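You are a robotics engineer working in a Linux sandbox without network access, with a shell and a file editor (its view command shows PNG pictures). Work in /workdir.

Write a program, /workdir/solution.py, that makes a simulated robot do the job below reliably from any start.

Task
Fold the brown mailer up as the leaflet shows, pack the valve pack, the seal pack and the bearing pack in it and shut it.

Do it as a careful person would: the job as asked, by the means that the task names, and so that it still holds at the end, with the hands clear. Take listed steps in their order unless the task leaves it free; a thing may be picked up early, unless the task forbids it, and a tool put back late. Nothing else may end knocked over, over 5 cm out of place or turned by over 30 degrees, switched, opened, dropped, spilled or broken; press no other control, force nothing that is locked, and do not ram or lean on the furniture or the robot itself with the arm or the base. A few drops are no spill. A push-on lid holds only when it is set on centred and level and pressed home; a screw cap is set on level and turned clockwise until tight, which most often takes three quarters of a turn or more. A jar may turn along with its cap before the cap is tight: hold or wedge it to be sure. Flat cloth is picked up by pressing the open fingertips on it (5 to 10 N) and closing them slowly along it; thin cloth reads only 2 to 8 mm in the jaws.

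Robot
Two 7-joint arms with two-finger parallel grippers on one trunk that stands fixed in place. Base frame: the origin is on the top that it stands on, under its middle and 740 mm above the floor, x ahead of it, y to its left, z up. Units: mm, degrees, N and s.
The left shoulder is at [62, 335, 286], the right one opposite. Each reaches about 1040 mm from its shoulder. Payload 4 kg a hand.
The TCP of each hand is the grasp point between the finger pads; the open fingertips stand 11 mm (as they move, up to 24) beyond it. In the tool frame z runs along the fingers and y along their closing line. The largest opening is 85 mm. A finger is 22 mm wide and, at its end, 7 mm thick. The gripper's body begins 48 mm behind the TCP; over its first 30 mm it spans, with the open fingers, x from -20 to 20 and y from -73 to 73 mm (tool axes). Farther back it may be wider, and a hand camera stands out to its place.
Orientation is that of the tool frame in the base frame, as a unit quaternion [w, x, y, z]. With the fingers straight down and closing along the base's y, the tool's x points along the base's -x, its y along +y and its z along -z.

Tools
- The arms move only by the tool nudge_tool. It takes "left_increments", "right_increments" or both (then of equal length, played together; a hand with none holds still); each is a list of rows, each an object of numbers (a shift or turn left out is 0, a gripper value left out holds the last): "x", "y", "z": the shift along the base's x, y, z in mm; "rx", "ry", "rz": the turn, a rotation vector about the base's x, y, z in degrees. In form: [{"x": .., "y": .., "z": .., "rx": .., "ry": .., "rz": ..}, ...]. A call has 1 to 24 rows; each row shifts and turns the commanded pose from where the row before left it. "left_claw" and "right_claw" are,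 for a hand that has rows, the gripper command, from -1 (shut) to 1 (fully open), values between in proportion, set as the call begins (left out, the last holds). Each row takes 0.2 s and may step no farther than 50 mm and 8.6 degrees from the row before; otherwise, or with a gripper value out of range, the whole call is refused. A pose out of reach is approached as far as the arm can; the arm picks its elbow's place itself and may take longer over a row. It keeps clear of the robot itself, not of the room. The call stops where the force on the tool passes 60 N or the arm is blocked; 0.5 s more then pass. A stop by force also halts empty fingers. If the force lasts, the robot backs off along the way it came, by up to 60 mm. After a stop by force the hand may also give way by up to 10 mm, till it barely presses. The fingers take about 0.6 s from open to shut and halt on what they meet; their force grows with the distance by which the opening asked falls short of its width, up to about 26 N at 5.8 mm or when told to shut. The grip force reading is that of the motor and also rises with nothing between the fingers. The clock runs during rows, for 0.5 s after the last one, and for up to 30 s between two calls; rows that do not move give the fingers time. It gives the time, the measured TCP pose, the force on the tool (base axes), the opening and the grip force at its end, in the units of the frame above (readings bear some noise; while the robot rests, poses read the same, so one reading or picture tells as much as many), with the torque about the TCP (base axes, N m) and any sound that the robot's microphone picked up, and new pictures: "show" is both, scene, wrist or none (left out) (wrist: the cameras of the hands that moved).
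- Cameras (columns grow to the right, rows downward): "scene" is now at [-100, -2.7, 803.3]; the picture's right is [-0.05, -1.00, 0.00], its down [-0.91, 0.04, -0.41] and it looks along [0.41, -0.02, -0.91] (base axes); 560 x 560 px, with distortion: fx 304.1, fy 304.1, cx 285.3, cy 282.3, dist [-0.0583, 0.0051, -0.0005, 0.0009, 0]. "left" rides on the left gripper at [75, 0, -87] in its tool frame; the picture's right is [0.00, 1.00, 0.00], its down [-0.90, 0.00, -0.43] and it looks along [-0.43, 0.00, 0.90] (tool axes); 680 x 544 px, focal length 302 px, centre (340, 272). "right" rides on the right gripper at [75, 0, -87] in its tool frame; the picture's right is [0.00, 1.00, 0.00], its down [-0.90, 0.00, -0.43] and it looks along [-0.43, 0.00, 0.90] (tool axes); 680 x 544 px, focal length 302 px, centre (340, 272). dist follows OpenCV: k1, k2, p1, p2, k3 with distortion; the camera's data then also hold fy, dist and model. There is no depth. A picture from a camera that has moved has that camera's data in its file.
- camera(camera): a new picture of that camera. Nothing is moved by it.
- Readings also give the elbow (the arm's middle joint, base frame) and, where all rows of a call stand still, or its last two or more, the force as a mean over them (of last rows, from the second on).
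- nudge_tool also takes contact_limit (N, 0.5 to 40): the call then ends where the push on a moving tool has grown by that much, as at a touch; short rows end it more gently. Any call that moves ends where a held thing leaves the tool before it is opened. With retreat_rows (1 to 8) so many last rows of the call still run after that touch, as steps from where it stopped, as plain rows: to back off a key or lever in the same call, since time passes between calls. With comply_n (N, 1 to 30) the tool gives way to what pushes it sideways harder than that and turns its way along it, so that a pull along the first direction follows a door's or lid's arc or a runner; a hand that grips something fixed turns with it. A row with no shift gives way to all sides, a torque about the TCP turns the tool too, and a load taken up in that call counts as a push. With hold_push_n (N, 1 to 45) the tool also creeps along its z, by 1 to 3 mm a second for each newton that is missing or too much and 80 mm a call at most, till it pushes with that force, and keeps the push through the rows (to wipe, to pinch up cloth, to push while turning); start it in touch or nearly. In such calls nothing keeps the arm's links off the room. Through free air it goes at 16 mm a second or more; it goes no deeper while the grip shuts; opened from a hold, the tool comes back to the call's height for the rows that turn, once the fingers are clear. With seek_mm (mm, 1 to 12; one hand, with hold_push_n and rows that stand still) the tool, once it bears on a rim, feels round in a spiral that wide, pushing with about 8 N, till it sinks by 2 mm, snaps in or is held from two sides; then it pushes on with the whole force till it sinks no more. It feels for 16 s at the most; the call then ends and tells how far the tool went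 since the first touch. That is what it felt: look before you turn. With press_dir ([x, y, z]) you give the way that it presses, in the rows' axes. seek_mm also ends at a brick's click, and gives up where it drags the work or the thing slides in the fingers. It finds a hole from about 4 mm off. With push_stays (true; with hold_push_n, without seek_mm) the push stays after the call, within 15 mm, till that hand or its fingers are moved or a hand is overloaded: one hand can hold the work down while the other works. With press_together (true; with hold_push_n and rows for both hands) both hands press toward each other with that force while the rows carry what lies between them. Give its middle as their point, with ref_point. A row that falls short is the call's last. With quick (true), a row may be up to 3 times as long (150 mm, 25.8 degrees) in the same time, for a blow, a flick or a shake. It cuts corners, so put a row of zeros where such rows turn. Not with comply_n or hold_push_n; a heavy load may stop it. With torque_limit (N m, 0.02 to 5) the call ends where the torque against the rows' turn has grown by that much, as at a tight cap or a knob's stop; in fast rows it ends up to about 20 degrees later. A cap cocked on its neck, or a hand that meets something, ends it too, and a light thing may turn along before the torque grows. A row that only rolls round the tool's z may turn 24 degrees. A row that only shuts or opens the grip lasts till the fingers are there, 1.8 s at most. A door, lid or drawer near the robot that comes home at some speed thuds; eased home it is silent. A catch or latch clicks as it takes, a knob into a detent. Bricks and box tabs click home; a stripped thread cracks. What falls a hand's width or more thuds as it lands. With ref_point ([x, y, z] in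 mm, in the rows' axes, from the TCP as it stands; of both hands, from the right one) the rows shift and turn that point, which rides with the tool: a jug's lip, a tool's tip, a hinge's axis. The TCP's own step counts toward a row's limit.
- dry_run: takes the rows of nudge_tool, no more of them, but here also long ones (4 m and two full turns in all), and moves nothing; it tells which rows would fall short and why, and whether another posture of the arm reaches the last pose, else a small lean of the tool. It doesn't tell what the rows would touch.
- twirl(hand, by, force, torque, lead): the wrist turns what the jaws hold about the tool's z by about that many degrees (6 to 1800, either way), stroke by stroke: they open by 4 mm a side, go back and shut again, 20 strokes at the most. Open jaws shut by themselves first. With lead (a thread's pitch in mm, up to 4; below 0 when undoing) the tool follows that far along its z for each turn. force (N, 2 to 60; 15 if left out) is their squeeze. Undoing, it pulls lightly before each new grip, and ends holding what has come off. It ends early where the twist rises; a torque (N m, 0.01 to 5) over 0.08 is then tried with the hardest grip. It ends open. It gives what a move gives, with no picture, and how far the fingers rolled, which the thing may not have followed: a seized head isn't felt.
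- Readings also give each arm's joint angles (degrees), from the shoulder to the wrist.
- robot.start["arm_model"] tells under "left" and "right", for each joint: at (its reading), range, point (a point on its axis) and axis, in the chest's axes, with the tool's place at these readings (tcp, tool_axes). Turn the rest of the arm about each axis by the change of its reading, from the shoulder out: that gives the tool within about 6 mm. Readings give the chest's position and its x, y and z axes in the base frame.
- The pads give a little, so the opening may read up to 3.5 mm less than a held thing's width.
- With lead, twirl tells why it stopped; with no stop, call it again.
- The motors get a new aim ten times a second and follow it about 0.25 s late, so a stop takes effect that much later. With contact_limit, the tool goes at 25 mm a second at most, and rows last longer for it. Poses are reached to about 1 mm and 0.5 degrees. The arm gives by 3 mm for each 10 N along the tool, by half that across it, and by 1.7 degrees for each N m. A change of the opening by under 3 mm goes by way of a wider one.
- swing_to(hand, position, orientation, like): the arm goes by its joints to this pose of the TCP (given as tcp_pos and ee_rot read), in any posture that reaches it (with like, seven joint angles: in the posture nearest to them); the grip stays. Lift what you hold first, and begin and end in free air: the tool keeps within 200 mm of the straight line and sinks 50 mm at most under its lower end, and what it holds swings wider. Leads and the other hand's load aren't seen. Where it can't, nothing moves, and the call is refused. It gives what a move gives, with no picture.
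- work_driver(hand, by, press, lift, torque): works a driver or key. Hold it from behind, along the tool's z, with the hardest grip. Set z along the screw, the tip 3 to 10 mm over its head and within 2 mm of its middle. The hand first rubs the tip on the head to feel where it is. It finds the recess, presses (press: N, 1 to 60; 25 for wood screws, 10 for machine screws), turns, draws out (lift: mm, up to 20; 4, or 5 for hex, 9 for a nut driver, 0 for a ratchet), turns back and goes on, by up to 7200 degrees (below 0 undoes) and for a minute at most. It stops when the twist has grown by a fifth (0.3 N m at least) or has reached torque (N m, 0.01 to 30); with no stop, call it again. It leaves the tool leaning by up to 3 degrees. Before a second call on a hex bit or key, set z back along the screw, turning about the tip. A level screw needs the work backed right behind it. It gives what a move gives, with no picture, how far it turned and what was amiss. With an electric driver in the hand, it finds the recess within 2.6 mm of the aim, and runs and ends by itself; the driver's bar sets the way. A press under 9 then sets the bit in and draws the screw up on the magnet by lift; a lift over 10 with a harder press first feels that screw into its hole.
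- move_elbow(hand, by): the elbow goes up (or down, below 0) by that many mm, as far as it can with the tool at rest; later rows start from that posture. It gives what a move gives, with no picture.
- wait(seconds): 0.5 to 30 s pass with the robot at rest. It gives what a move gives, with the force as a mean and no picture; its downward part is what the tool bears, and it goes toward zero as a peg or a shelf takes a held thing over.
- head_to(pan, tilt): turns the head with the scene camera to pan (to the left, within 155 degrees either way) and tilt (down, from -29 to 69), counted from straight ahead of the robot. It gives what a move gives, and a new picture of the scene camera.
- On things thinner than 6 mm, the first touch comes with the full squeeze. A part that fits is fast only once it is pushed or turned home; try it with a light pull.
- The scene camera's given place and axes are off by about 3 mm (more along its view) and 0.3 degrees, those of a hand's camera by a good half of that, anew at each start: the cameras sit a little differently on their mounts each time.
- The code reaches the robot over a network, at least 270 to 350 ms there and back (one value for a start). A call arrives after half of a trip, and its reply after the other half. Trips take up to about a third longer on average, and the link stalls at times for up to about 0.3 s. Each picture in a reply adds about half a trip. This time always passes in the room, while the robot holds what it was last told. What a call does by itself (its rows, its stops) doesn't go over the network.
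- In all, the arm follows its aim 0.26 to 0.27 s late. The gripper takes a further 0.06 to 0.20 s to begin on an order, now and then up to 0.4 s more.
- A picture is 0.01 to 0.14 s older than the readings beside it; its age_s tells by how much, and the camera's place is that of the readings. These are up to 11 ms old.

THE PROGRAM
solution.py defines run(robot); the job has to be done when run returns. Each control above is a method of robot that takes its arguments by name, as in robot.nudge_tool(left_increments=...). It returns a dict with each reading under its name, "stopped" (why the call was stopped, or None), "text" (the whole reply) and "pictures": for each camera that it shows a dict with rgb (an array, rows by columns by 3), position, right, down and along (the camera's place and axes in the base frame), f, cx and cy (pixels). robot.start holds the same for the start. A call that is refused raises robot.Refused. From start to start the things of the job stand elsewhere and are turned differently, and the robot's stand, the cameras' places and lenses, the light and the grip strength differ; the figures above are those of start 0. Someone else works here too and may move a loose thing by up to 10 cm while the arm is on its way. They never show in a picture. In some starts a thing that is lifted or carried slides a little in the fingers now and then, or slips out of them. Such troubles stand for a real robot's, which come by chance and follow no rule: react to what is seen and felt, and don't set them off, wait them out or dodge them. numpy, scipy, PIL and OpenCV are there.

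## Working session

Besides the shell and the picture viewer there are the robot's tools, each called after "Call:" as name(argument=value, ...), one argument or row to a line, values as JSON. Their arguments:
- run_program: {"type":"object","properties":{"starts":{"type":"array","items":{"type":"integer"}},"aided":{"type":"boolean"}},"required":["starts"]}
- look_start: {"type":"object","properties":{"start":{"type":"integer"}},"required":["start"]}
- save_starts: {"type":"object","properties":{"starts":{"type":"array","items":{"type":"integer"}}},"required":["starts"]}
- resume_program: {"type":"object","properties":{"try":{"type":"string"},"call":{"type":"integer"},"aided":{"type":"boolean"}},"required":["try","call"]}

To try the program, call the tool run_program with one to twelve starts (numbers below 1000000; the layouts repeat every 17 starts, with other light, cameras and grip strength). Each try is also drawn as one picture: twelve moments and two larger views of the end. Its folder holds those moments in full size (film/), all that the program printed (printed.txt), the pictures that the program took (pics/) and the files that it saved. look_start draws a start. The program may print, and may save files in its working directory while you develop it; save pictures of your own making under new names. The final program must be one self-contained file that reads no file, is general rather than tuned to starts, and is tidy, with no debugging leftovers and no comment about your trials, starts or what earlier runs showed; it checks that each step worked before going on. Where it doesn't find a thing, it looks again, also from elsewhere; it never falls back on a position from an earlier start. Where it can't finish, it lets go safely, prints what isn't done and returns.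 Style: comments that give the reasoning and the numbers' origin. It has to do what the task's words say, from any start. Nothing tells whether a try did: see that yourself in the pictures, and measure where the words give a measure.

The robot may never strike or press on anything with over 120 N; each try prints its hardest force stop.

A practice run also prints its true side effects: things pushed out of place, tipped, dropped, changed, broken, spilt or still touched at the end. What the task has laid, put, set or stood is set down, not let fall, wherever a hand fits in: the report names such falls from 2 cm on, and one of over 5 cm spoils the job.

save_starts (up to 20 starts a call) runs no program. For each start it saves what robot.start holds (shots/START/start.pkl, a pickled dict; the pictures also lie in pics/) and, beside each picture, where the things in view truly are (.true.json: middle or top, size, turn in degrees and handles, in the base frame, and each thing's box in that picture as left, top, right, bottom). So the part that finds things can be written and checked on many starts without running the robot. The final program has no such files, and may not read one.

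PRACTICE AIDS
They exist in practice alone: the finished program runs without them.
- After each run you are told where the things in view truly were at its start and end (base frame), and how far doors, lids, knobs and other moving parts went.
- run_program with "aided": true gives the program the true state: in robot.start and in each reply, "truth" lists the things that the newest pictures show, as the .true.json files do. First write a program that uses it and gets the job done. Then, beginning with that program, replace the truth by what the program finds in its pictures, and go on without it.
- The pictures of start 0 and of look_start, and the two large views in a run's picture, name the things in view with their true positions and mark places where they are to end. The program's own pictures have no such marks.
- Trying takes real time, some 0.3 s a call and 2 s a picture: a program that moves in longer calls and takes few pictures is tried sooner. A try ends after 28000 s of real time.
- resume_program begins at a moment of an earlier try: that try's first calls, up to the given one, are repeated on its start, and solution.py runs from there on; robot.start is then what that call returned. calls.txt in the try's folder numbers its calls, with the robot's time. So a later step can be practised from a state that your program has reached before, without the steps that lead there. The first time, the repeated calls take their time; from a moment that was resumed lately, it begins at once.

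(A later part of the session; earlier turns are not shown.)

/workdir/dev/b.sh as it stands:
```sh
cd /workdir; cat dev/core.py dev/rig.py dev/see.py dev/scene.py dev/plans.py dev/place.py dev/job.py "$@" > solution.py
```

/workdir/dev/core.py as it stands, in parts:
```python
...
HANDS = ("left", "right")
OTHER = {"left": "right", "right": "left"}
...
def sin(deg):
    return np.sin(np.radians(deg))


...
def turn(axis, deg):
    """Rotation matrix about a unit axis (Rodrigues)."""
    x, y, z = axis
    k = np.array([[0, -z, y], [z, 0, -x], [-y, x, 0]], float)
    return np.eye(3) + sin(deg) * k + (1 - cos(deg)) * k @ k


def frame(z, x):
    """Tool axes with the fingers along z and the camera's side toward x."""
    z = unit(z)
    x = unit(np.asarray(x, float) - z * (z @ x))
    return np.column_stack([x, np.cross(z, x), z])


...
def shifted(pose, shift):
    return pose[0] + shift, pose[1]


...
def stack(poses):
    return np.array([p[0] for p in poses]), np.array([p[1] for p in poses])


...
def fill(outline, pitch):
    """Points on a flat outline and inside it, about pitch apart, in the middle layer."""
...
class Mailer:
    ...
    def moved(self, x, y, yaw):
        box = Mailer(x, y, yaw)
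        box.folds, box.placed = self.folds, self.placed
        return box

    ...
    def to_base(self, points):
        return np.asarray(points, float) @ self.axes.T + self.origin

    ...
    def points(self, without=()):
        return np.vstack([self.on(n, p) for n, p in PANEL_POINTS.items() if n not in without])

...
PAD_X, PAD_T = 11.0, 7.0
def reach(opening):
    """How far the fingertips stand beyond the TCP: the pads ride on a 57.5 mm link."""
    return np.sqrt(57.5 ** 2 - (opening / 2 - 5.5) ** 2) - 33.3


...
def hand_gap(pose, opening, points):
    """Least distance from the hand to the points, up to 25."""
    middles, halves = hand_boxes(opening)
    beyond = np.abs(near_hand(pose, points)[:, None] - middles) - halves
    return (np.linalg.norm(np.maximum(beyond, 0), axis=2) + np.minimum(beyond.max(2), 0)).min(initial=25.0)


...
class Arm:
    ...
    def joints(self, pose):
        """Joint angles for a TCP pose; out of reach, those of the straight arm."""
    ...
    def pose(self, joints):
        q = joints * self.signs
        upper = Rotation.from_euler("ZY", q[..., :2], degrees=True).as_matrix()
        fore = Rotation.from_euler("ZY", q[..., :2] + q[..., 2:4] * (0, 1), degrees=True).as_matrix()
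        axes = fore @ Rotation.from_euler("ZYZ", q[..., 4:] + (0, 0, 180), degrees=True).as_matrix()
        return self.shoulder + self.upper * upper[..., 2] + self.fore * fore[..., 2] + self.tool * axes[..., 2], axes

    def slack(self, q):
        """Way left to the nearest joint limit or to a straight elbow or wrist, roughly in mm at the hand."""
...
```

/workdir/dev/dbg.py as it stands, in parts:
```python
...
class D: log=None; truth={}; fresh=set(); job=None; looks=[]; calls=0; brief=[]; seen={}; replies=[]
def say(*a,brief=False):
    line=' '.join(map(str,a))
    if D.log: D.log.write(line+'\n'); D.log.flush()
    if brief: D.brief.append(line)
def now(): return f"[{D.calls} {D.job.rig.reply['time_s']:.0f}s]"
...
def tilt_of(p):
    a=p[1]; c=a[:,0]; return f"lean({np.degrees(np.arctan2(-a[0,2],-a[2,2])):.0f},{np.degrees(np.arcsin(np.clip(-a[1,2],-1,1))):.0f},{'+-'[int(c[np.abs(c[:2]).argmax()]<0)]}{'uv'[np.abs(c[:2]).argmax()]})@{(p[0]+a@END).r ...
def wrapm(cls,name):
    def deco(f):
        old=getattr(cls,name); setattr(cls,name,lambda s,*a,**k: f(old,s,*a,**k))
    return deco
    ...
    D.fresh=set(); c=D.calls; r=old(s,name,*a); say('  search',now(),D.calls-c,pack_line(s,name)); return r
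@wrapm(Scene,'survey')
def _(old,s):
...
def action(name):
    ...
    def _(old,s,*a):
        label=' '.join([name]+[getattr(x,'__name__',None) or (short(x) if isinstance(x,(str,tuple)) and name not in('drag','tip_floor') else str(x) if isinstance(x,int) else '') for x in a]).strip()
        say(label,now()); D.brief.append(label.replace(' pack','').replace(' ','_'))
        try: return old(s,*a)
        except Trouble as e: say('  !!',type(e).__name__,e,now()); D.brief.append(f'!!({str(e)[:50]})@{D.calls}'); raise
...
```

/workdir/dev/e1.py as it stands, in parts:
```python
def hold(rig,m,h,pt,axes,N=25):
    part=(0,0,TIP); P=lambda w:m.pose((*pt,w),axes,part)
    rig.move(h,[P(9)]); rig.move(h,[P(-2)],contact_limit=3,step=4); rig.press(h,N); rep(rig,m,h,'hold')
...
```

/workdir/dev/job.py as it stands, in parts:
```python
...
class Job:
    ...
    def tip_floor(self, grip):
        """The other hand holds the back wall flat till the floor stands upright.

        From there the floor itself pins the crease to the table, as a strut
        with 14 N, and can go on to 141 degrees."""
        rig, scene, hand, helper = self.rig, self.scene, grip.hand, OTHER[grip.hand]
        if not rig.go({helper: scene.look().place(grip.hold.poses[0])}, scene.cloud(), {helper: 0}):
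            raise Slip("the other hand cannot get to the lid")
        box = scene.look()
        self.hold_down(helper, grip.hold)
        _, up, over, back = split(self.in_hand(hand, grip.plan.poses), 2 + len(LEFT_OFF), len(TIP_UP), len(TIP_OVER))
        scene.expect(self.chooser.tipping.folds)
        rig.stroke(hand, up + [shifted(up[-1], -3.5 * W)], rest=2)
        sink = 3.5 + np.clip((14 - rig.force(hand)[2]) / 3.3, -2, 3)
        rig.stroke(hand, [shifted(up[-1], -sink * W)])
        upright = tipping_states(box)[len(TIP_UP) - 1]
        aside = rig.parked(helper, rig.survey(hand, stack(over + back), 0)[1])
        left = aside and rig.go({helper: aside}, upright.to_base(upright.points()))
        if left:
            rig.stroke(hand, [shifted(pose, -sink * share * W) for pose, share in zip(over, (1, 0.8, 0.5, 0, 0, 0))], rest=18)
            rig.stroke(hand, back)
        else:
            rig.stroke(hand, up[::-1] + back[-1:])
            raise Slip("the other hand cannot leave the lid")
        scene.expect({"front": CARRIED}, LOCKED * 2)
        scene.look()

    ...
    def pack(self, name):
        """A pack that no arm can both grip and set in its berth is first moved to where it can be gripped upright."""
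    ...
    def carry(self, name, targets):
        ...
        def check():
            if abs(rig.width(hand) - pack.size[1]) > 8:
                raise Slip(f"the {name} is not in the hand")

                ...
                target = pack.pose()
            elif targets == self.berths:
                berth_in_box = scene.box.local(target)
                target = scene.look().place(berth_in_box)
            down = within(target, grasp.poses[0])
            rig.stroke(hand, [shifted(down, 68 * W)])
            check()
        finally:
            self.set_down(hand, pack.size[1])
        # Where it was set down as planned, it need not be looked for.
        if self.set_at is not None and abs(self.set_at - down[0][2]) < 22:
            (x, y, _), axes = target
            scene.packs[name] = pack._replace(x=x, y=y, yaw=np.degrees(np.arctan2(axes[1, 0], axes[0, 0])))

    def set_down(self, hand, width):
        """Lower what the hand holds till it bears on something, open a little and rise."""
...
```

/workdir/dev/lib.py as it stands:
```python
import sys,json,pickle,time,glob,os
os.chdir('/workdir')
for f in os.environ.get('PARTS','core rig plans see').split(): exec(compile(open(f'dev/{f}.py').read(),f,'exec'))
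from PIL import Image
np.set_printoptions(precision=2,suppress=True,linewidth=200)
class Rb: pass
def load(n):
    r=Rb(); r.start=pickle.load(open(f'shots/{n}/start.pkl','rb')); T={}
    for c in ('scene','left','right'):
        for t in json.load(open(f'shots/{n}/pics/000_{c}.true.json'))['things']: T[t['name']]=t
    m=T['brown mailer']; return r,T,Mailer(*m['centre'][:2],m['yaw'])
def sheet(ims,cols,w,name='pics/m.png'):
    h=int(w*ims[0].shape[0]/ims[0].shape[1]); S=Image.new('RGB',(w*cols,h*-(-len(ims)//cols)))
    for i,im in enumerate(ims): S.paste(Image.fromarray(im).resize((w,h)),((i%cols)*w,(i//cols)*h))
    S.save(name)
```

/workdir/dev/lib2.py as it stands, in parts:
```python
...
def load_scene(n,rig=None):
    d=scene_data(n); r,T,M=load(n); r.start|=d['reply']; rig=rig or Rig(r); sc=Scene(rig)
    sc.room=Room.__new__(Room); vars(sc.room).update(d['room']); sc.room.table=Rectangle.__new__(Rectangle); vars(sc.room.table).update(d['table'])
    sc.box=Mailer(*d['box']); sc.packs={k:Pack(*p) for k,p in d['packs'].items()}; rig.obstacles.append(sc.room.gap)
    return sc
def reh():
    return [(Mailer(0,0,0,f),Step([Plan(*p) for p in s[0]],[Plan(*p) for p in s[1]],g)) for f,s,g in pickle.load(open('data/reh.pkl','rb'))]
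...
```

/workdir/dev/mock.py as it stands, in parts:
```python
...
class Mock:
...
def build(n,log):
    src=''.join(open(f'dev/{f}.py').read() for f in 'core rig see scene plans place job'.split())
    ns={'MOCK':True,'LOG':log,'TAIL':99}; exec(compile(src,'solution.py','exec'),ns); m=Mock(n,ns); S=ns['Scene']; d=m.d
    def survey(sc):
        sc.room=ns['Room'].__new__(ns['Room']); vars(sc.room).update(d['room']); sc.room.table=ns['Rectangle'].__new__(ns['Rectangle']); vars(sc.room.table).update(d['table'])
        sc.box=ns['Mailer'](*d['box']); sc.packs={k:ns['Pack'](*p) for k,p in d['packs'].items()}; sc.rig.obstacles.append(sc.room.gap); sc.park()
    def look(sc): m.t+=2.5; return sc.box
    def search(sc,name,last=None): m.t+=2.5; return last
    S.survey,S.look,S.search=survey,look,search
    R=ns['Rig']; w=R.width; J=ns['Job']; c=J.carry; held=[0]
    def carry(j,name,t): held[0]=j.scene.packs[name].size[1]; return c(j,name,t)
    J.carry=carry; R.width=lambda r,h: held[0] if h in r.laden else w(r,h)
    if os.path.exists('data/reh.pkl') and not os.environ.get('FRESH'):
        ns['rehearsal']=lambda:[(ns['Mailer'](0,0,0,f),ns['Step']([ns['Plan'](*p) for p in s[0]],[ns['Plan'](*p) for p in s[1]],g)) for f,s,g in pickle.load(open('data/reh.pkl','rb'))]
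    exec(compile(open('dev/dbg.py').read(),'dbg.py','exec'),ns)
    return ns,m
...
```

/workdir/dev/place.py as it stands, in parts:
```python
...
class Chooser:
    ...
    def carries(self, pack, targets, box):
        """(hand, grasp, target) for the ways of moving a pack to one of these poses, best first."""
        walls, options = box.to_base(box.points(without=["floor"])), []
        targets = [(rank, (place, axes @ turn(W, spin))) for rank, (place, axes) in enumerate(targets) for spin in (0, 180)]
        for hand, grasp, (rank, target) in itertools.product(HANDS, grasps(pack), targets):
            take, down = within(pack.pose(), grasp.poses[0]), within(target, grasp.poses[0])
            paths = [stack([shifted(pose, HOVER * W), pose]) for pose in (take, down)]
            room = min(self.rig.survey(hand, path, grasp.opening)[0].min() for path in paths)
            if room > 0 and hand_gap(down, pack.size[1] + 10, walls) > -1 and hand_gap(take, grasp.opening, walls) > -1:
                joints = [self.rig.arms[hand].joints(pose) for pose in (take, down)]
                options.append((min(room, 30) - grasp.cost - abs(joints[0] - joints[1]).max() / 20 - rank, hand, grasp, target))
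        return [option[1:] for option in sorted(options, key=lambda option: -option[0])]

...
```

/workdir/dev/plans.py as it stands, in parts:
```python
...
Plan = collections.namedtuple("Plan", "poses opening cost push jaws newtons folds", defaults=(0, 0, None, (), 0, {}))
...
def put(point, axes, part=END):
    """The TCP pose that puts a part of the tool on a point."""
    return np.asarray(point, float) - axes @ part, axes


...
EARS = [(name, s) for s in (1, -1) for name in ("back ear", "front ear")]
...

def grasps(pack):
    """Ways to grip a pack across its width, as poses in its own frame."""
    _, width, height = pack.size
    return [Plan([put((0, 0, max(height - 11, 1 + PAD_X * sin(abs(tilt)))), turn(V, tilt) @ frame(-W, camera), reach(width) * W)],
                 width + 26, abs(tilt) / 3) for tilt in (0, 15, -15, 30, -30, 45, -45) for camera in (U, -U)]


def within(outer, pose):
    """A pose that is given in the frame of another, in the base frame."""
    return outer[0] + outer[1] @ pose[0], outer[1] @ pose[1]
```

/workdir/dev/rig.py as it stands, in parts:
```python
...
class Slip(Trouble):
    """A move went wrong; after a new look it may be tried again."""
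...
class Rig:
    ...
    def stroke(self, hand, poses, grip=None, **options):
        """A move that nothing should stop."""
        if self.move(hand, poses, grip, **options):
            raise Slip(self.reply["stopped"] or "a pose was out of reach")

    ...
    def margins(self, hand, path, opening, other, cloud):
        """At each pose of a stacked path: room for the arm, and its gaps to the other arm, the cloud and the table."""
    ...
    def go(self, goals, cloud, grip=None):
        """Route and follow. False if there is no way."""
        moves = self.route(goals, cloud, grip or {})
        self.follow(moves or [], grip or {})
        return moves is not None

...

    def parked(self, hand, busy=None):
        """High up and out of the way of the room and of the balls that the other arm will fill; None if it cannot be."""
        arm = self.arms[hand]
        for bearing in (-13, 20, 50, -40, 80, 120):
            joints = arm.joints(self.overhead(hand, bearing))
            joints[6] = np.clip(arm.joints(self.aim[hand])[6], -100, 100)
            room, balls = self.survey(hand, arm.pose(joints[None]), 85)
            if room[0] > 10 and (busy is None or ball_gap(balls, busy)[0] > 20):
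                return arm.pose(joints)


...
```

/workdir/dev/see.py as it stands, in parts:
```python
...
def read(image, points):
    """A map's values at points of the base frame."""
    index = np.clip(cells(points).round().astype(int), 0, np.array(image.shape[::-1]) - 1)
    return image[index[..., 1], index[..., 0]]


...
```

```bash
cd /workdir; cat > dev/p3.py <<'EOF'
exec(open('/workdir/dev/lib2.py').read())
box=reh()[11][0].moved(345,0,90); walls=box.to_base(box.points(without=["floor"]))
for n,name in [(8,'seal'),(9,'seal'),(12,'seal'),(2,'seal'),(4,'valve'),(5,'valve'),(1,'seal')]:
  sc=load_scene(n); rig=sc.rig; pack=sc.packs[name+' pack']; print(n,name,np.round(pack[:3]))
  for h in HANDS:
    out=[]
    for g in grasps(pack):
        take=within(pack.pose(),g.poses[0]); p=stack([shifted(take,85*W),take]); r=rig.survey(h,p,g.opening)[0]; s=rig.arms[h].slack(rig.arms[h].joints(p))
        if r.min()>-25: out.append(f"{np.degrees(np.arcsin(g.poses[0][1][0,2])):.0f}{'+-'[int(g.poses[0][1][0,0]<0)]}:{r[0]:.0f}/{r[1]:.0f}(s{s.min():.0f},c{hand_gap(take,g.opening,walls):.0f})")
    print('  ',h,*out)
EOF
python3 dev/p3.py
```

```text
8 seal [  51. -210.    0.]
   left 0+:-15/-15(s110,c25) 0-:-15/-15(s110,c25) -15+:-14/-14(s114,c25) -15-:-14/-14(s94,c25) 15+:-8/-8(s92,c25) 15-:-8/-8(s112,c25) -30+:-6/-6(s109,c25) -30-:-6/-6(s69,c25) -45+:-0/-0(s100,c16) -45-:-0/-0(s54,c16)
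   right -45+:-0/-0(s14,c16) 45-:9/9(s28,c25)
9 seal [ 184. -382.   93.]
   left -15+:-6/-6(s6,c25) -15-:-6/-6(s63,c25) -30+:-13/-13(s17,c25) -30-:-13/-13(s17,c25) -45+:-15/-15(s7,c25) -45-:-15/-15(s7,c25)
   right 30-:25/11(s11,c25) -45+:-24/-24(s-24,c25) -45-:-24/-24(s-24,c25) 45-:38/38(s70,c25)
12 seal [ 171. -310.  112.]
   left 0+:-21/-21(s11,c25) 0-:-21/-21(s53,c25) -30+:-21/-21(s2,c25) -30-:-21/-21(s2,c25) -45+:-15/-15(s36,c25) -45-:-15/-15(s9,c25)
   right 30-:-6/-23(s-23,c25) -45+:-15/-15(s-1,c25) 45-:10/10(s36,c25)
2 seal [  17. -231.  101.]
   left 0+:-15/-15(s16,c25) -15+:17/17(s29,c25) -15-:-21/-21(s41,c25) -30+:-8/-16(s12,c25) -30-:-8/-16(s12,c25)
   right -30+:4/-3(s26,c25) -30-:-4/-7(s-7,c25)
4 valve [ 142. -209.   19.]
   left 0+:33/33(s112,c25) 0-:1/1(s112,c25) -15+:57/57(s111,c8) -15-:29/29(s106,c25) 15+:8/-4(s82,c25) 15-:-20/-20(s103,c25) -30+:66/66(s119,c-19) -30-:55/55(s75,c-2) 30+:-12/-13(s64,c25) 30-:-17/-17(s90,c25) -45+:68/68(s116,c-29) -45-:65/54(s54,c-29)
   right -15+:12/-16(s-16,c8) -15-:12/-16(s-16,c25) -30+:62/49(s49,c-19) -30-:5/-4(s-4,c-2) -45+:68/68(s112,c-29) -45-:1/-4(s-4,c-29)
5 valve [507. 625.  94.]
   left 0+:117/110(s110,c25) 0-:83/83(s83,c25) -15+:95/102(s95,c25) -15-:64/60(s60,c25) 15+:114/82(s82,c25) 15-:114/82(s82,c25) -30+:69/73(s69,c25) -30-:55/50(s50,c25) 30+:96/77(s77,c25) 30-:111/88(s88,c25) -45+:38/38(s38,c25) -45-:38/38(s38,c25) 45+:60/41(s41,c25) 45-:133/121(s121,c25)
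   right
1 seal [ 125. -248.    9.]
   left 0+:-3/-3(s94,c25) -15+:16/16(s94,c25) -15-:-6/-6(s94,c25) -30+:22/22(s90,c25) -30-:14/14(s77,c25) -45+:24/24(s82,c25) -45-:24/24(s63,c25)
   right -30+:22/9(s9,c25) -45+:24/24(s72,c25)
```

```bash
cd /workdir/dev; python3 - <<'EOF'
def sub(f,a,b,n=1):
    s=open(f).read(); assert s.count(a)>=1,(f,a); open(f,'w').write(s.replace(a,b,n))
s=open('plans.py').read()
a=s.index('def grasps(pack):'); b=s.index('def within(')
s=s[:a]+'''def grasps(pack):
    """Ways to grip a pack across its width, or lengthwise if it is short, as poses in its own frame."""
    length, width, height = pack.size
    plans = []
    for (across, spin), tilt, camera in itertools.product(((width, 0), (length, 90)), (0, 15, -15, 30, -30, 45, -45), (U, -U)):
        axes = turn(W, spin) @ turn(V, tilt) @ frame(-W, camera)
        pose = put((0, 0, max(height - 11, 1 + PAD_X * sin(abs(tilt)))), axes, reach(across) * W)
        if across < 65:
            plans.append(Plan([pose], min(across + 26, 85), abs(tilt) / 3 + spin / 30, jaws=(across,)))
    return plans


'''+s[b:]
open('plans.py','w').write(s)
sub('place.py','hand_gap(down, pack.size[1] + 10, walls)','hand_gap(down, grasp.jaws[0] + 10, walls)')
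sub('job.py','if abs(rig.width(hand) - pack.size[1]) > 8:','if abs(rig.width(hand) - grasp.jaws[0]) > 8:')
sub('job.py','self.set_down(hand, pack.size[1])','self.set_down(hand, grasp.jaws[0])')
sub('mock.py','''    R=ns['Rig']; w=R.width; J=ns['Job']; c=J.carry; held=[0]
    def carry(j,name,t): held[0]=j.scene.packs[name].size[1]; return c(j,name,t)
    J.carry=carry;''','''    R=ns['Rig']; w=R.width; J=ns['Job']; c=J.reach_over; held=[0]
    def reach_over(j,name,t): r=c(j,name,t); held[0]=r[1].jaws[0]; return r
    J.reach_over=reach_over;''')
sub('dbg.py','''@wrapm(Scene,'survey')''','''@wrapm(Job,'reach_over')
def _(old,s,*a):
    h,g,t=r=old(s,*a); say('  grasp',h,g.jaws,tilt_of(g.poses[0]),'to',t[0].round()); return r
@wrapm(Rig,'route')
def _(old,s,goals,*a):
    t=time.process_time(); r=old(s,goals,*a); t=time.process_time()-t
    if r is None or t>4: say('  route','FAILED' if r is None else 'slow',round(t),{h:p[0].round() for h,p in goals.items()})
    return r
@wrapm(Scene,'survey')''')
EOF
cd ..; export OMP_NUM_THREADS=1 OPENBLAS_NUM_THREADS=1; cat > dev/mk.sh <<'EOF'
cd /workdir; export OMP_NUM_THREADS=1 OPENBLAS_NUM_THREADS=1
echo "$@" | tr ' ' '\n' | xargs -P2 -I{} sh -c 'timeout 500 python3 -u dev/mock.py {} > mock/{}.out 2>&1'
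for n in "$@"; do cat mock/$n.out; done | sed 's/fold_ear_be+ fold_ear_fe+ fold_ear_be- fold_ear_fe-/EARS/; s/prise_i+ bend_outer_lifting_1 prise_i- bend_outer_lifting_-1/SIDES/; s/fold_wing_1 fold_wing_-1 bend_tuck_folding/FLAPS/; s/overfold EARS SIDES roll_1 roll_-1/BOX/; s/_spare_places/-sp/g; s/_berths/-IN/g; s/carry_//g; s/prise_front haul drag tip_floor drag/WALLS/' | cut -c1-500
EOF
sh dev/mk.sh 12 2 4 8 9 6 10 1; grep -h "route\|MOCK" mock/{12,2,4,8,9,6,10,1}.txt | cut -c1-200
```

```text
start 12: WALLS BOX valve-IN seal-sp seal-IN bearing-IN FLAPS shut [188 570s] cpu 53
start 2: WALLS BOX valve-IN seal-IN bearing-IN FLAPS shut [186 588s] cpu 56
start 4: WALLS BOX valve-IN seal-IN bearing-IN FLAPS shut [180 558s] cpu 53
start 8: WALLS BOX valve-IN seal-sp seal-IN bearing-IN FLAPS shut [191 591s] cpu 58
start 9: bearing-sp WALLS BOX valve-IN seal-sp seal-IN bearing-IN FLAPS shut [200 606s] cpu 65
start 6: valve-sp seal-sp swing prise_front haul drag haul drag tip_floor haul drag BOX valve-IN seal-IN bearing-IN FLAPS shut [223 698s] cpu 141
start 10: valve-sp seal-sp swing prise_front haul drag tip_floor !!(the other hand cannot leave the lid)@48 !!(the other hand cannot leave the lid)@48 haul drag BOX valve-IN seal-IN bearing-IN FLAPS shut [207 631s] cpu 87
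start 1: valve-sp WALLS BOX valve-IN seal-IN bearing-IN FLAPS shut [189 581s] cpu 54
  route slow 4 {'right': array([220., 332., 114.]), 'left': array([234., 537., 330.])}
  route slow 9 {'left': array([ 324., -314.,   40.]), 'right': array([  73., -136.,   39.])}
  route FAILED 13 {'right': array([ 323., -269.,  330.])}
```

```bash
cd /workdir; cat mock/10.txt | cut -c1-200 | head -30; cat mock/6.txt | cut -c1-200 | sed -n 4,32p
```

```text
  valve pack [ 43. 184. -47.] (85, 40, 20) true None
  seal pack [245. 156. 175.] (60, 45, 17) true None
  bearing pack [ 254. -447.  -15.] (75, 35, 17) true None
places [ 185. -153.  275.] [345   0  90] [375. -35. 105.] cpu 6
carry valve pack spare_places [1 4s]
  search [2 7s] 0 valve pack [ 43. 184. -47.] (85, 40, 20) true None
  grasp left (40,) lean(30,-0,+u)@[-1.  0.  8.] to [380. 364.   0.]
carry seal pack spare_places [10 25s]
  search [11 28s] 0 seal pack [245. 156. 175.] (60, 45, 17) true None
  grasp left (45,) lean(-15,-0,-u)@[1. 0. 4.] to [508. 268.   0.]
swing [19 45s]
  way[22 63s] 3 right lean(-0,-18,-u)@[-112.  283.   17.] hold lean(-0,-22,-u)@[-80. 100.   7.]
prise front [26 79s]
  way[30 98s] 16 left lean(-0,-0,-v)@[ -30. -148.   13.] hold lean(-22,-0,-u)@[-30.  52.   8.]
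haul [37 116s]
drag [41 128s]
tip_floor [42 131s]
  route FAILED 13 {'right': array([ 323., -269.,  330.])}
  !! Slip the other hand cannot leave the lid [48 152s]
  !! Slip the other hand cannot leave the lid [48 152s]
haul [49 153s]
drag [55 174s]
overfold [59 183s]
  way[60 190s] 21 left lean(-0,-10,-v)@[  70. -128.   31.] hold lean(-0,-0,-v)@[-75.  15.   4.]
fold_ear be+ [64 205s]
  way[66 213s] 25 left lean(26,-22,+u)@[161. 122.  23.] hold lean(-0,-0,-v)@[-45. -10.   4.]
fold_ear fe+ [70 226s]
  way[71 231s] 41 left lean(12,-0,+u)@[164. -96.  34.] hold lean(-0,-0,-v)@[-45. -10.   4.]
fold_ear be- [73 238s]
  way[75 246s] 24 right lean(-26,-22,-u)@[-161.  122.   23.] hold lean(-0,-0,-v)@[ 45. -10.   4.]
places [ 127. -138.  268.] [305 -80  90] [395. 200.  30.] cpu 51
carry valve pack spare_places [1 3s]
  search [2 8s] 0 valve pack [ 92. 212.  97.] (85, 40, 20) true None
  grasp right (40,) lean(-15,-0,-u)@[0. 0. 7.] to [ 380. -436.    0.]
carry seal pack spare_places [10 28s]
  search [11 32s] 0 seal pack [376.  52.  -9.] (60, 45, 17) true None
  grasp left (45,) lean(-0,-0,+u)@[0. 0. 4.] to [572. 460.   0.]
swing [19 51s]
  route slow 9 {'left': array([ 324., -314.,   40.]), 'right': array([  73., -136.,   39.])}
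  way[22 70s] 0 left lean(-0,-18,+u)@[170. 210.  17.] hold lean(-0,-36,+u)@[  0. -40.   8.]
prise front [27 90s]
  way[31 111s] 1 right lean(28,-0,-v)@[  23. -148.   17.] hold lean(22,-0,+u)@[70. 52.  8.]
haul [38 128s]
drag [42 139s]
haul [47 153s]
drag [50 165s]
tip_floor [51 166s]
haul [63 205s]
drag [67 220s]
overfold [71 232s]
  way[72 240s] 11 right lean(-0,-10,+v)@[ -70. -128.   31.] hold lean(-0,-0,-v)@[75. 15.  4.]
fold_ear be+ [76 254s]
  way[78 263s] 21 left lean(12,-12,+u)@[162. 117.  24.] hold lean(-0,-0,+v)@[-45. -10.   4.]
fold_ear fe+ [82 275s]
  way[83 280s] 40 left lean(12,-0,+u)@[164. -96.  34.] hold lean(-0,-0,+v)@[-45. -10.   4.]
fold_ear be- [85 287s]
  way[89 304s] 17 right lean(-38,-19,-v)@[-163.  107.   27.] hold lean(-0,-0,-v)@[ 45. -10.   4.]
fold_ear fe- [93 316s]
  way[94 321s] 38 right lean(-12,-0,-v)@[-164.  -94.   34.] hold lean(-0,-0,-v)@[ 45. -10.   4.]
```

```bash
cd /workdir/dev; python3 - <<'EOF'
def sub(f,a,b,n=1):
    s=open(f).read(); assert s.count(a)>=1,(f,a); open(f,'w').write(s.replace(a,b,n))
sub('rig.py','''    def parked(self, hand, busy=None):
        """High up and out of the way of the room and of the balls that the other arm will fill; None if it cannot be."""
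''','''    def parked(self, hand, busy=None):
        return next(self.asides(hand, busy), None)

    def asides(self, hand, busy):
        """Poses high up and out of the way of the room and of the balls that the other arm will fill."""
''')
sub('rig.py','''                return arm.pose(joints)
''','''                yield arm.pose(joints)
''')
sub('job.py','''        aside = rig.parked(helper, rig.survey(hand, stack(over + back), 0)[1])
        left = aside and rig.go({helper: aside}, upright.to_base(upright.points()))
        if left:
            rig.stroke(hand, [shifted(pose, -sink * share * W) for pose, share in zip(over, (1, 0.8, 0.5, 0, 0, 0))], rest=18)
            rig.stroke(hand, back)
        else:
            rig.stroke(hand, up[::-1] + back[-1:])
            raise Slip("the other hand cannot leave the lid")
''','''        asides = rig.asides(helper, rig.survey(hand, stack(over + back), 0)[1])
        if not any(rig.go({helper: aside}, upright.to_base(upright.points())) for aside in asides):
            rig.stroke(hand, up[::-1] + back[-1:])
            raise Slip("the other hand cannot leave the lid")
        rig.stroke(hand, [shifted(pose, -sink * share * W) for pose, share in zip(over, (1, 0.8, 0.5, 0, 0, 0))], rest=18)
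        rig.stroke(hand, back)
''')
sub('dbg.py','''    if r is None or t>4: say(''','''    if r is None:
        for h,p in goals.items():
            o=s.survey(OTHER[h],stack([s.pose(OTHER[h])]),0)[1]; say('   margins',h,s.margins(h,stack([s.pose(h)]),s.opening[h],o,a[0]),s.margins(h,stack([p]),s.opening[h],o,a[0]))
    if r is None or t>4: say(''')
sub('dbg.py','''        say(label,now()); D.brief''','''        if name=='tip_floor': say('  tip',round(a[0].score),a[0].hand,tilt_of(a[0].plan.poses[1]),'hold',tilt_of(a[0].hold.poses[-1]))
        say(label,now()); D.brief''')
EOF
cd ..; sh dev/mk.sh 10 5; grep -h -A8 "  tip " mock/10.txt mock/5.txt| cut -c1-200
```

```text
start 10: valve-sp seal-sp swing WALLS BOX valve-IN seal-IN bearing-IN FLAPS shut [206 634s] cpu 100
start 5: valve-sp seal-sp bearing-sp prise_front haul drag haul drag tip_floor drag BOX valve-IN seal-IN bearing-IN FLAPS shut [210 633s] cpu 89
  tip 16 left lean(-0,-10,-u)@[ 30. -72.  31.] hold lean(-0,22,+u)@[ 80. 150.   7.]
tip_floor [42 131s]
   margins right [[37.9 32.1  3.8  4.2]] [[117.1 119.1  25.  306.1]]
  route FAILED 13 {'right': array([ 323., -269.,  330.])}
   margins right [[37.9 32.1  3.8  4.2]] [[117.1 208.9  25.  306.1]]
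  route FAILED 13 {'right': array([ 314., -422.,  330.])}
  route slow 5 {'right': array([ 234., -537.,  330.])}
drag [54 177s]
overfold [58 186s]
--
  tip 12 left lean(30,-9,+u)@[ 30. -72.  31.] hold lean(-0,12,+u)@[-80. 150.   6.]
tip_floor [49 136s]
drag [59 172s]
overfold [63 183s]
  way[64 190s] 22 right lean(-0,-10,-v)@[ -35. -128.   31.] hold lean(22,-0,+u)@[45. 15.  8.]
fold_ear be+ [68 205s]
  way[70 212s] 26 left lean(12,-12,+u)@[162. 117.  24.] hold lean(-0,-0,-v)@[-45. -10.   4.]
fold_ear fe+ [74 224s]
  way[75 229s] 41 left lean(12,-0,+u)@[164. -96.  34.] hold lean(-0,-0,-v)@[-45. -10.   4.]
```

```bash
cd /workdir; sh dev/b.sh dev/dbg.py; python3 -c "import ast;ast.parse(open('solution.py').read())"
```

```text
(no output)
```

Call:
run_program(
  starts=[12,4,16,10],
  aided=true,
)

```text
start 12: the program ran to its end; ended at 243 s after 105 calls; force stops 0; side effects: none; picture: runs/048_start12/film.png
truly, at the start (base frame, mm): brown mailer middle [265.0, -62.0, 2.0], turned 105.0 degrees; valve pack middle [279.0, -392.0, 10.0], turned 102.0 degrees; brown mailer inside top [262.0, -63.0, 3.0], turned 105.0 degrees; seal pack middle [171.0, -310.0, 9.0], turned 112.0 degrees; bearing pack middle [71.0, 183.0, 9.0], turned 96.0 degrees; brown mailer left inner wall middle [320.0, -264.0, 2.0], turned to 0.0 degrees (shut 90.0, open 0.0); brown mailer front wall middle [360.0, -36.0, 2.0], turned to 0.0 degrees (shut 90.0, open 0.0); brown mailer left front ear middle [394.0, -167.0, 2.0], turned to -0.0 degrees (shut 90.0, open 0.0); brown mailer left wall top middle [311.0, -231.0, 2.0], turned to 0.0 degrees (shut 90.0, open 0.0); brown mailer left outer wall middle [302.0, -197.0, 2.0], turned to 0.0 degrees (shut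 90.0, open 0.0); brown mailer right front ear middle [324.0, 93.0, 2.0], turned to -0.0 degrees (shut 90.0, open 0.0); brown mailer left back ear middle [207.0, -217.0, 2.0], turned to 0.0 degrees (shut 90.0, open 0.0)
truly, at the end (base frame, mm): brown mailer middle [344.0, -3.0, 2.0], turned 90.0 degrees; valve pack middle [279.0, -392.0, 10.0], turned 102.0 degrees; brown mailer inside top [340.0, -3.0, 3.0], turned 90.0 degrees; seal pack middle [171.0, -310.0, 9.0], turned 112.0 degrees; bearing pack middle [71.0, 183.0, 9.0], turned 96.0 degrees; brown mailer left lid wing middle [217.0, -124.0, 116.0], turned to 0.3 degrees (shut 90.0, open 0.0); brown mailer right lid wing middle [216.0, 117.0, 116.0], turned to 0.5 degrees (shut 90.0, open 0.0); brown mailer tuck flap middle [173.0, -4.0, 196.0], turned to 0.5 degrees (shut 90.0, open 0.0); brown mailer left inner wall middle [345.0, -212.0, 2.0], turned to 0.0 degrees (shut 90.0, open 0.0); brown mailer left back ear middle [264.0, -138.0, 28.0], turned to 0.0 degrees (shut 90.0, open 0.0); brown mailer right inner wall middle [343.0, 206.0, 2.0], turned to -0.0 degrees (shut 90.0, open 0.0); brown mailer right back ear middle [263.0, 132.0, 28.0], turned to 0.1 degrees (shut 90.0, open 0.0); brown mailer left front ear middle [419.0, -137.0, 31.0], turned to -0.9 degrees (shut 90.0, open 0.0); brown mailer left wall top middle [345.0, -178.0, 2.0], turned to -0.0 degrees (shut 90.0, open 0.0); brown mailer right front ear middle [418.0, 132.0, 31.0], turned to -0.9 degrees (shut 90.0, open 0.0); brown mailer right wall top middle [343.0, 172.0, 2.0], turned to 0.0 degrees (shut 90.0, open 0.0)
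truly, parts that move: brown mailer left inner wall turns from 90 (shut) to 0 (open) degrees: 0 at the start, 0 to 0 on the way, 0 at the end; brown mailer front wall turns from 90 (shut) to 0 (open) degrees: 0 at the start, -43.5 to 136.7 on the way, 75.7 at the end; brown mailer left front ear turns from 90 (shut) to 0 (open) degrees: -0 at the start, -4.1 to -0 on the way, -0.9 at the end; brown mailer left wall top turns from 90 (shut) to 0 (open) degrees: 0 at the start, 0 to 0 on the way, -0 at the end; brown mailer left outer wall turns from 90 (shut) to 0 (open) degrees: 0 at the start, -2.4 to 0.4 on the way, 0.1 at the end; brown mailer right front ear turns from 90 (shut) to 0 (open) degrees: -0 at the start, -4.1 to -0 on the way, -0.9 at the end; brown mailer left back ear turns from 90 (shut) to 0 (open) degrees: 0 at the start, -1.2 to 0.1 on the way, 0 at the end; brown mailer right inner wall turns from 90 (shut) to 0 (open) degrees: 0 at the start, 0 to 0 on the way, -0 at the end
Stopped: the arms find no way to work together. Not done: fold the ears in; raise the outer walls; roll the inner walls into their slots; pack the three packs; fold the lid's wings and tuck flap; shut the lid.
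haul drag tip_floor drag OVR89 overfold fold_ear_be+ !!(the arms find no way to work together)@103 [105 243s] cpu 75

start 4: the program ran to its end; ended at 530 s after 258 calls; force stops 0; side effects: pressed on wallx+ with the arm or base; picture: runs/048_start4/film.png
truly, at the start (base frame, mm): brown mailer middle [187.0, 92.0, 2.0], turned 100.0 degrees; valve pack middle [141.0, -209.0, 10.0], turned -161.0 degrees; brown mailer inside top [183.0, 92.0, 3.0], turned 100.0 degrees; seal pack middle [201.0, -358.0, 9.0], turned -116.0 degrees; bearing pack middle [213.0, 423.0, 9.0], turned -112.0 degrees; brown mailer left front ear middle [305.0, -24.0, 2.0], turned to -0.0 degrees (shut 90.0, open 0.0); brown mailer left inner wall middle [222.0, -114.0, 2.0], turned to 0.0 degrees (shut 90.0, open 0.0); brown mailer left wall top middle [216.0, -80.0, 2.0], turned to 0.0 degrees (shut 90.0, open 0.0); brown mailer right front ear middle [260.0, 241.0, 2.0], turned to -0.0 degrees (shut 90.0, open 0.0); brown mailer left outer wall middle [211.0, -46.0, 2.0], turned to 0.0 degrees (shut 90.0, open 0.0); brown mailer front wall middle [283.0, 109.0, 2.0], turned to 0.0 degrees (shut 90.0, open 0.0); brown mailer right outer wall middle [163.0, 230.0, 2.0], turned to 0.0 degrees (shut 90.0, open 0.0); brown mailer right wall top middle [157.0, 265.0, 2.0], turned to 0.0 degrees (shut 90.0, open 0.0); brown mailer right inner wall middle [152.0, 298.0, 2.0], turned to 0.0 degrees (shut 90.0, open 0.0); brown mailer left back ear middle [114.0, -57.0, 2.0], turned to 0.0 degrees (shut 90.0, open 0.0)
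truly, at the end (base frame, mm): brown mailer middle [347.0, -3.0, 2.0], turned 90.0 degrees; valve pack middle [141.0, -209.0, 10.0], turned -161.0 degrees; brown mailer inside top [343.0, -3.0, 3.0], turned 90.0 degrees; seal pack middle [201.0, -358.0, 9.0], turned -116.0 degrees; bearing pack middle [213.0, 423.0, 9.0], turned -112.0 degrees; brown mailer left lid wing middle [281.0, -123.0, 131.0], turned to -0.2 degrees (shut 90.0, open 0.0); brown mailer right lid wing middle [282.0, 118.0, 131.0], turned to -1.4 degrees (shut 90.0, open 0.0); brown mailer tuck flap middle [282.0, -3.0, 222.0], turned to 0.4 degrees (shut 90.0, open 0.0); brown mailer left wall top middle [347.0, -108.0, 65.0], turned to 79.7 degrees (shut 90.0, open 0.0); brown mailer right wall top middle [348.0, 102.0, 65.0], turned to 84.8 degrees (shut 90.0, open 0.0); brown mailer left outer wall middle [347.0, -111.0, 33.0], turned to 89.7 degrees (shut 90.0, open 0.0); brown mailer lid middle [282.0, -3.0, 129.0], turned to -1.2 degrees (shut 90.0, open 0.0); brown mailer left inner wall middle [347.0, -104.0, 35.0], turned to 99.6 degrees (shut 90.0, open 0.0); brown mailer right outer wall middle [348.0, 106.0, 33.0], turned to 89.6 degrees (shut 90.0, open 0.0); brown mailer right back ear middle [312.0, 102.0, 31.0], turned to 89.6 degrees (shut 90.0, open 0.0); brown mailer right inner wall middle [348.0, 98.0, 34.0], turned to 94.6 degrees (shut 90.0, open 0.0)
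truly, parts that move: brown mailer left front ear turns from 90 (shut) to 0 (open) degrees: -0 at the start, -3.2 to 147.2 on the way, 89.6 at the end; brown mailer left inner wall turns from 90 (shut) to 0 (open) degrees: 0 at the start, 0 to 139.8 on the way, 99.6 at the end; brown mailer left wall top turns from 90 (shut) to 0 (open) degrees: 0 at the start, -1.3 to 80.8 on the way, 79.7 at the end; brown mailer right front ear turns from 90 (shut) to 0 (open) degrees: -0 at the start, -3.2 to 143.9 on the way, 89.6 at the end; brown mailer left outer wall turns from 90 (shut) to 0 (open) degrees: 0 at the start, -2.3 to 90.5 on the way, 89.7 at the end; brown mailer front wall turns from 90 (shut) to 0 (open) degrees: 0 at the start, -42 to 136.1 on the way, 91.2 at the end; brown mailer right outer wall turns from 90 (shut) to 0 (open) degrees: 0 at the start, -2.3 to 92.4 on the way, 89.6 at the end; brown mailer right wall top turns from 90 (shut) to 0 (open) degrees: 0 at the start, -1.4 to 84.8 on the way, 84.8 at the end
Stopped: a panel does not stay folded. Not done: roll the inner walls into their slots; pack the three packs; fold the lid's wings and tuck flap; shut the lid.
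OVR227 roll_-1 !!(an arm was stopped on its way)@230 OVR233 roll_-1 !!(an arm was stopped on its way)@234 roll_-1 OVR256 [258 529s] cpu 125

start 16: the program ran to its end; ended at 312 s after 153 calls; force stops 0; side effects: none; picture: runs/048_start16/film.png
truly, at the start (base frame, mm): brown mailer middle [249.0, -282.0, 2.0], turned 110.0 degrees; valve pack middle [200.0, -694.0, 10.0], turned 46.0 degrees; brown mailer inside top [245.0, -284.0, 3.0], turned 110.0 degrees; seal pack middle [29.0, -637.0, 9.0], turned 75.0 degrees; bearing pack middle [257.0, 51.0, 9.0], turned 77.0 degrees; brown mailer left inner wall middle [322.0, -478.0, 2.0], turned to 0.0 degrees (shut 90.0, open 0.0); brown mailer left wall top middle [310.0, -446.0, 2.0], turned to 0.0 degrees (shut 90.0, open 0.0); brown mailer left outer wall middle [298.0, -413.0, 2.0], turned to 0.0 degrees (shut 90.0, open 0.0); brown mailer right front ear middle [293.0, -122.0, 2.0], turned to -0.0 degrees (shut 90.0, open 0.0); brown mailer left front ear middle [387.0, -375.0, 2.0], turned to -0.0 degrees (shut 90.0, open 0.0); brown mailer left back ear middle [205.0, -442.0, 2.0], turned to 0.0 degrees (shut 90.0, open 0.0); brown mailer right wall top middle [188.0, -118.0, 2.0], turned to 0.0 degrees (shut 90.0, open 0.0); brown mailer right inner wall middle [176.0, -86.0, 2.0], turned to 0.0 degrees (shut 90.0, open 0.0); brown mailer right outer wall middle [200.0, -151.0, 2.0], turned to 0.0 degrees (shut 90.0, open 0.0); brown mailer front wall middle [341.0, -248.0, 2.0], turned to 0.0 degrees (shut 90.0, open 0.0); brown mailer left lid wing middle [107.0, -463.0, 2.0], turned to 0.0 degrees (shut 90.0, open 0.0)
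truly, at the end (base frame, mm): brown mailer middle [248.0, -282.0, 2.0], turned 111.0 degrees; valve pack middle [200.0, -694.0, 10.0], turned 46.0 degrees; brown mailer inside top [244.0, -283.0, 3.0], turned 111.0 degrees; seal pack middle [29.0, -637.0, 9.0], turned 75.0 degrees; brown mailer front wall middle [339.0, -247.0, 2.0], turned to 0.0 degrees (shut 90.0, open 0.0); brown mailer left front ear middle [386.0, -374.0, 2.0], turned to 0.0 degrees (shut 90.0, open 0.0); brown mailer left outer wall middle [297.0, -413.0, 2.0], turned to 0.1 degrees (shut 90.0, open 0.0); brown mailer right front ear middle [291.0, -121.0, 2.0], turned to -0.0 degrees (shut 90.0, open 0.0); brown mailer right outer wall middle [199.0, -151.0, 2.0], turned to 0.0 degrees (shut 90.0, open 0.0); brown mailer back wall middle [156.0, -316.0, 2.0], turned to 0.0 degrees (shut 90.0, open 0.0); brown mailer left wall top middle [309.0, -445.0, 2.0], turned to -0.0 degrees (shut 90.0, open 0.0); brown mailer right wall top middle [187.0, -118.0, 2.0], turned to -0.0 degrees (shut 90.0, open 0.0); brown mailer left inner wall middle [321.0, -478.0, 2.0], turned to -0.0 degrees (shut 90.0, open 0.0); brown mailer left back ear middle [205.0, -442.0, 2.0], turned to 0.1 degrees (shut 90.0, open 0.0); brown mailer right back ear middle [110.0, -189.0, 2.0], turned to 0.0 degrees (shut 90.0, open 0.0); brown mailer right inner wall middle [174.0, -86.0, 2.0], turned to -0.0 degrees (shut 90.0, open 0.0)
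truly, parts that move: brown mailer left inner wall turns from 90 (shut) to 0 (open) degrees: 0 at the start, 0 to 0 on the way, -0 at the end; brown mailer left wall top turns from 90 (shut) to 0 (open) degrees: 0 at the start, 0 to 0 on the way, -0 at the end; brown mailer left outer wall turns from 90 (shut) to 0 (open) degrees: 0 at the start, 0 to 0.1 on the way, 0.1 at the end; brown mailer right front ear turns from 90 (shut) to 0 (open) degrees: -0 at the start, -0 to -0 on the way, -0 at the end; brown mailer left front ear turns from 90 (shut) to 0 (open) degrees: -0 at the start, -0 to -0 on the way, 0 at the end; brown mailer left back ear turns from 90 (shut) to 0 (open) degrees: 0 at the start, 0 to 0.1 on the way, 0.1 at the end; brown mailer right wall top turns from 90 (shut) to 0 (open) degrees: 0 at the start, 0 to 0 on the way, -0 at the end; brown mailer right inner wall turns from 90 (shut) to 0 (open) degrees: 0 at the start, 0 to 0 on the way, -0 at the end
Stopped: the long walls do not come up. Not done: raise the front and back walls; fold the ears in; raise the outer walls; roll the inner walls into their slots; pack the three packs; fold the lid's wings and tuck flap; shut the lid.
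prise_front prise_front prise_front prise_front prise_front prise_front prise_front prise_front [153 311s] cpu 83

start 10: the program ran to its end; ended at 401 s after 166 calls; force stops 0; side effects: none; picture: runs/048_start10/film.png
truly, at the start (base frame, mm): brown mailer middle [185.0, -153.0, 2.0], turned -85.0 degrees; valve pack middle [43.0, 184.0, 10.0], turned -47.0 degrees; brown mailer inside top [189.0, -153.0, 3.0], turned -85.0 degrees; seal pack middle [245.0, 156.0, 9.0], turned 175.0 degrees; bearing pack middle [254.0, -447.0, 9.0], turned -15.0 degrees; brown mailer left lid wing middle [370.0, -16.0, 2.0], turned to 0.0 degrees (shut 90.0, open 0.0); brown mailer lid middle [379.0, -136.0, 2.0], turned to -0.0 degrees (shut 90.0, open 0.0); brown mailer left back ear middle [270.0, -11.0, 2.0], turned to 0.0 degrees (shut 90.0, open 0.0); brown mailer tuck flap middle [472.0, -128.0, 2.0], turned to -0.0 degrees (shut 90.0, open 0.0); brown mailer back wall middle [283.0, -145.0, 2.0], turned to -0.0 degrees (shut 90.0, open 0.0); brown mailer left outer wall middle [173.0, -14.0, 2.0], turned to 0.0 degrees (shut 90.0, open 0.0); brown mailer right lid wing middle [391.0, -256.0, 2.0], turned to 0.0 degrees (shut 90.0, open 0.0); leaflet middle [602.0, -231.0, 133.0], turned -93.0 degrees; brown mailer left wall top middle [170.0, 21.0, 2.0], turned to 0.0 degrees (shut 90.0, open 0.0); brown mailer left inner wall middle [167.0, 55.0, 2.0], turned to 0.0 degrees (shut 90.0, open 0.0); brown mailer right back ear middle [294.0, -279.0, 2.0], turned to 0.0 degrees (shut 90.0, open 0.0)
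truly, at the end (base frame, mm): brown mailer middle [345.0, -1.0, 2.0], turned 91.0 degrees; valve pack middle [382.0, 362.0, 10.0], turned 6.0 degrees; brown mailer inside top [341.0, -1.0, 3.0], turned 91.0 degrees; seal pack middle [508.0, 269.0, 9.0], turned 173.0 degrees; bearing pack middle [254.0, -447.0, 9.0], turned -15.0 degrees; brown mailer left lid wing middle [225.0, -122.0, 119.0], turned to 0.5 degrees (shut 90.0, open 0.0); brown mailer right lid wing middle [223.0, 119.0, 119.0], turned to 0.1 degrees (shut 90.0, open 0.0); brown mailer tuck flap middle [185.0, -2.0, 201.0], turned to 0.1 degrees (shut 90.0, open 0.0); brown mailer right back ear middle [292.0, 108.0, 41.0], turned to 80.7 degrees (shut 90.0, open 0.0); brown mailer right inner wall middle [344.0, 208.0, 2.0], turned to 0.0 degrees (shut 90.0, open 0.0); brown mailer left back ear middle [267.0, -136.0, 29.0], turned to 0.1 degrees (shut 90.0, open 0.0); brown mailer left inner wall middle [347.0, -210.0, 2.0], turned to -0.0 degrees (shut 90.0, open 0.0); brown mailer right front ear middle [393.0, 113.0, 39.0], turned to 74.3 degrees (shut 90.0, open 0.0); brown mailer right wall top middle [344.0, 174.0, 2.0], turned to 0.0 degrees (shut 90.0, open 0.0); brown mailer left wall top middle [347.0, -176.0, 2.0], turned to -0.0 degrees (shut 90.0, open 0.0); brown mailer left front ear middle [423.0, -135.0, 30.0], turned to -0.8 degrees (shut 90.0, open 0.0)
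truly, parts that move: brown mailer left lid wing turns from 90 (shut) to 0 (open) degrees: 0 at the start, 0 to 0.6 on the way, 0.5 at the end; brown mailer lid turns from 90 (shut) to 0 (open) degrees: -0 at the start, -0.3 to 5.6 on the way, -0.3 at the end; brown mailer left back ear turns from 90 (shut) to 0 (open) degrees: 0 at the start, -0.8 to 0.1 on the way, 0.1 at the end; brown mailer tuck flap turns from 90 (shut) to 0 (open) degrees: -0 at the start, -0 to 0.1 on the way, 0.1 at the end; brown mailer back wall turns from 90 (shut) to 0 (open) degrees: -0 at the start, -0.1 to 137.9 on the way, 64.9 at the end; brown mailer left outer wall turns from 90 (shut) to 0 (open) degrees: 0 at the start, -2.1 to 0.6 on the way, 0.1 at the end; brown mailer right lid wing turns from 90 (shut) to 0 (open) degrees: 0 at the start, 0 to 0.1 on the way, 0.1 at the end; brown mailer left wall top turns from 90 (shut) to 0 (open) degrees: 0 at the start, 0 to 0 on the way, -0 at the end
Stopped: the arms find no way to work together. Not done: fold the ears in; raise the outer walls; roll the inner walls into their slots; pack the three packs; fold the lid's wings and tuck flap; shut the lid.
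tip_floor OVR118 drag overfold fold_ear_be+ fold_ear_fe+ fold_ear_be- !!(the arms find no way to work together)@164 [166 400s] cpu 121
```

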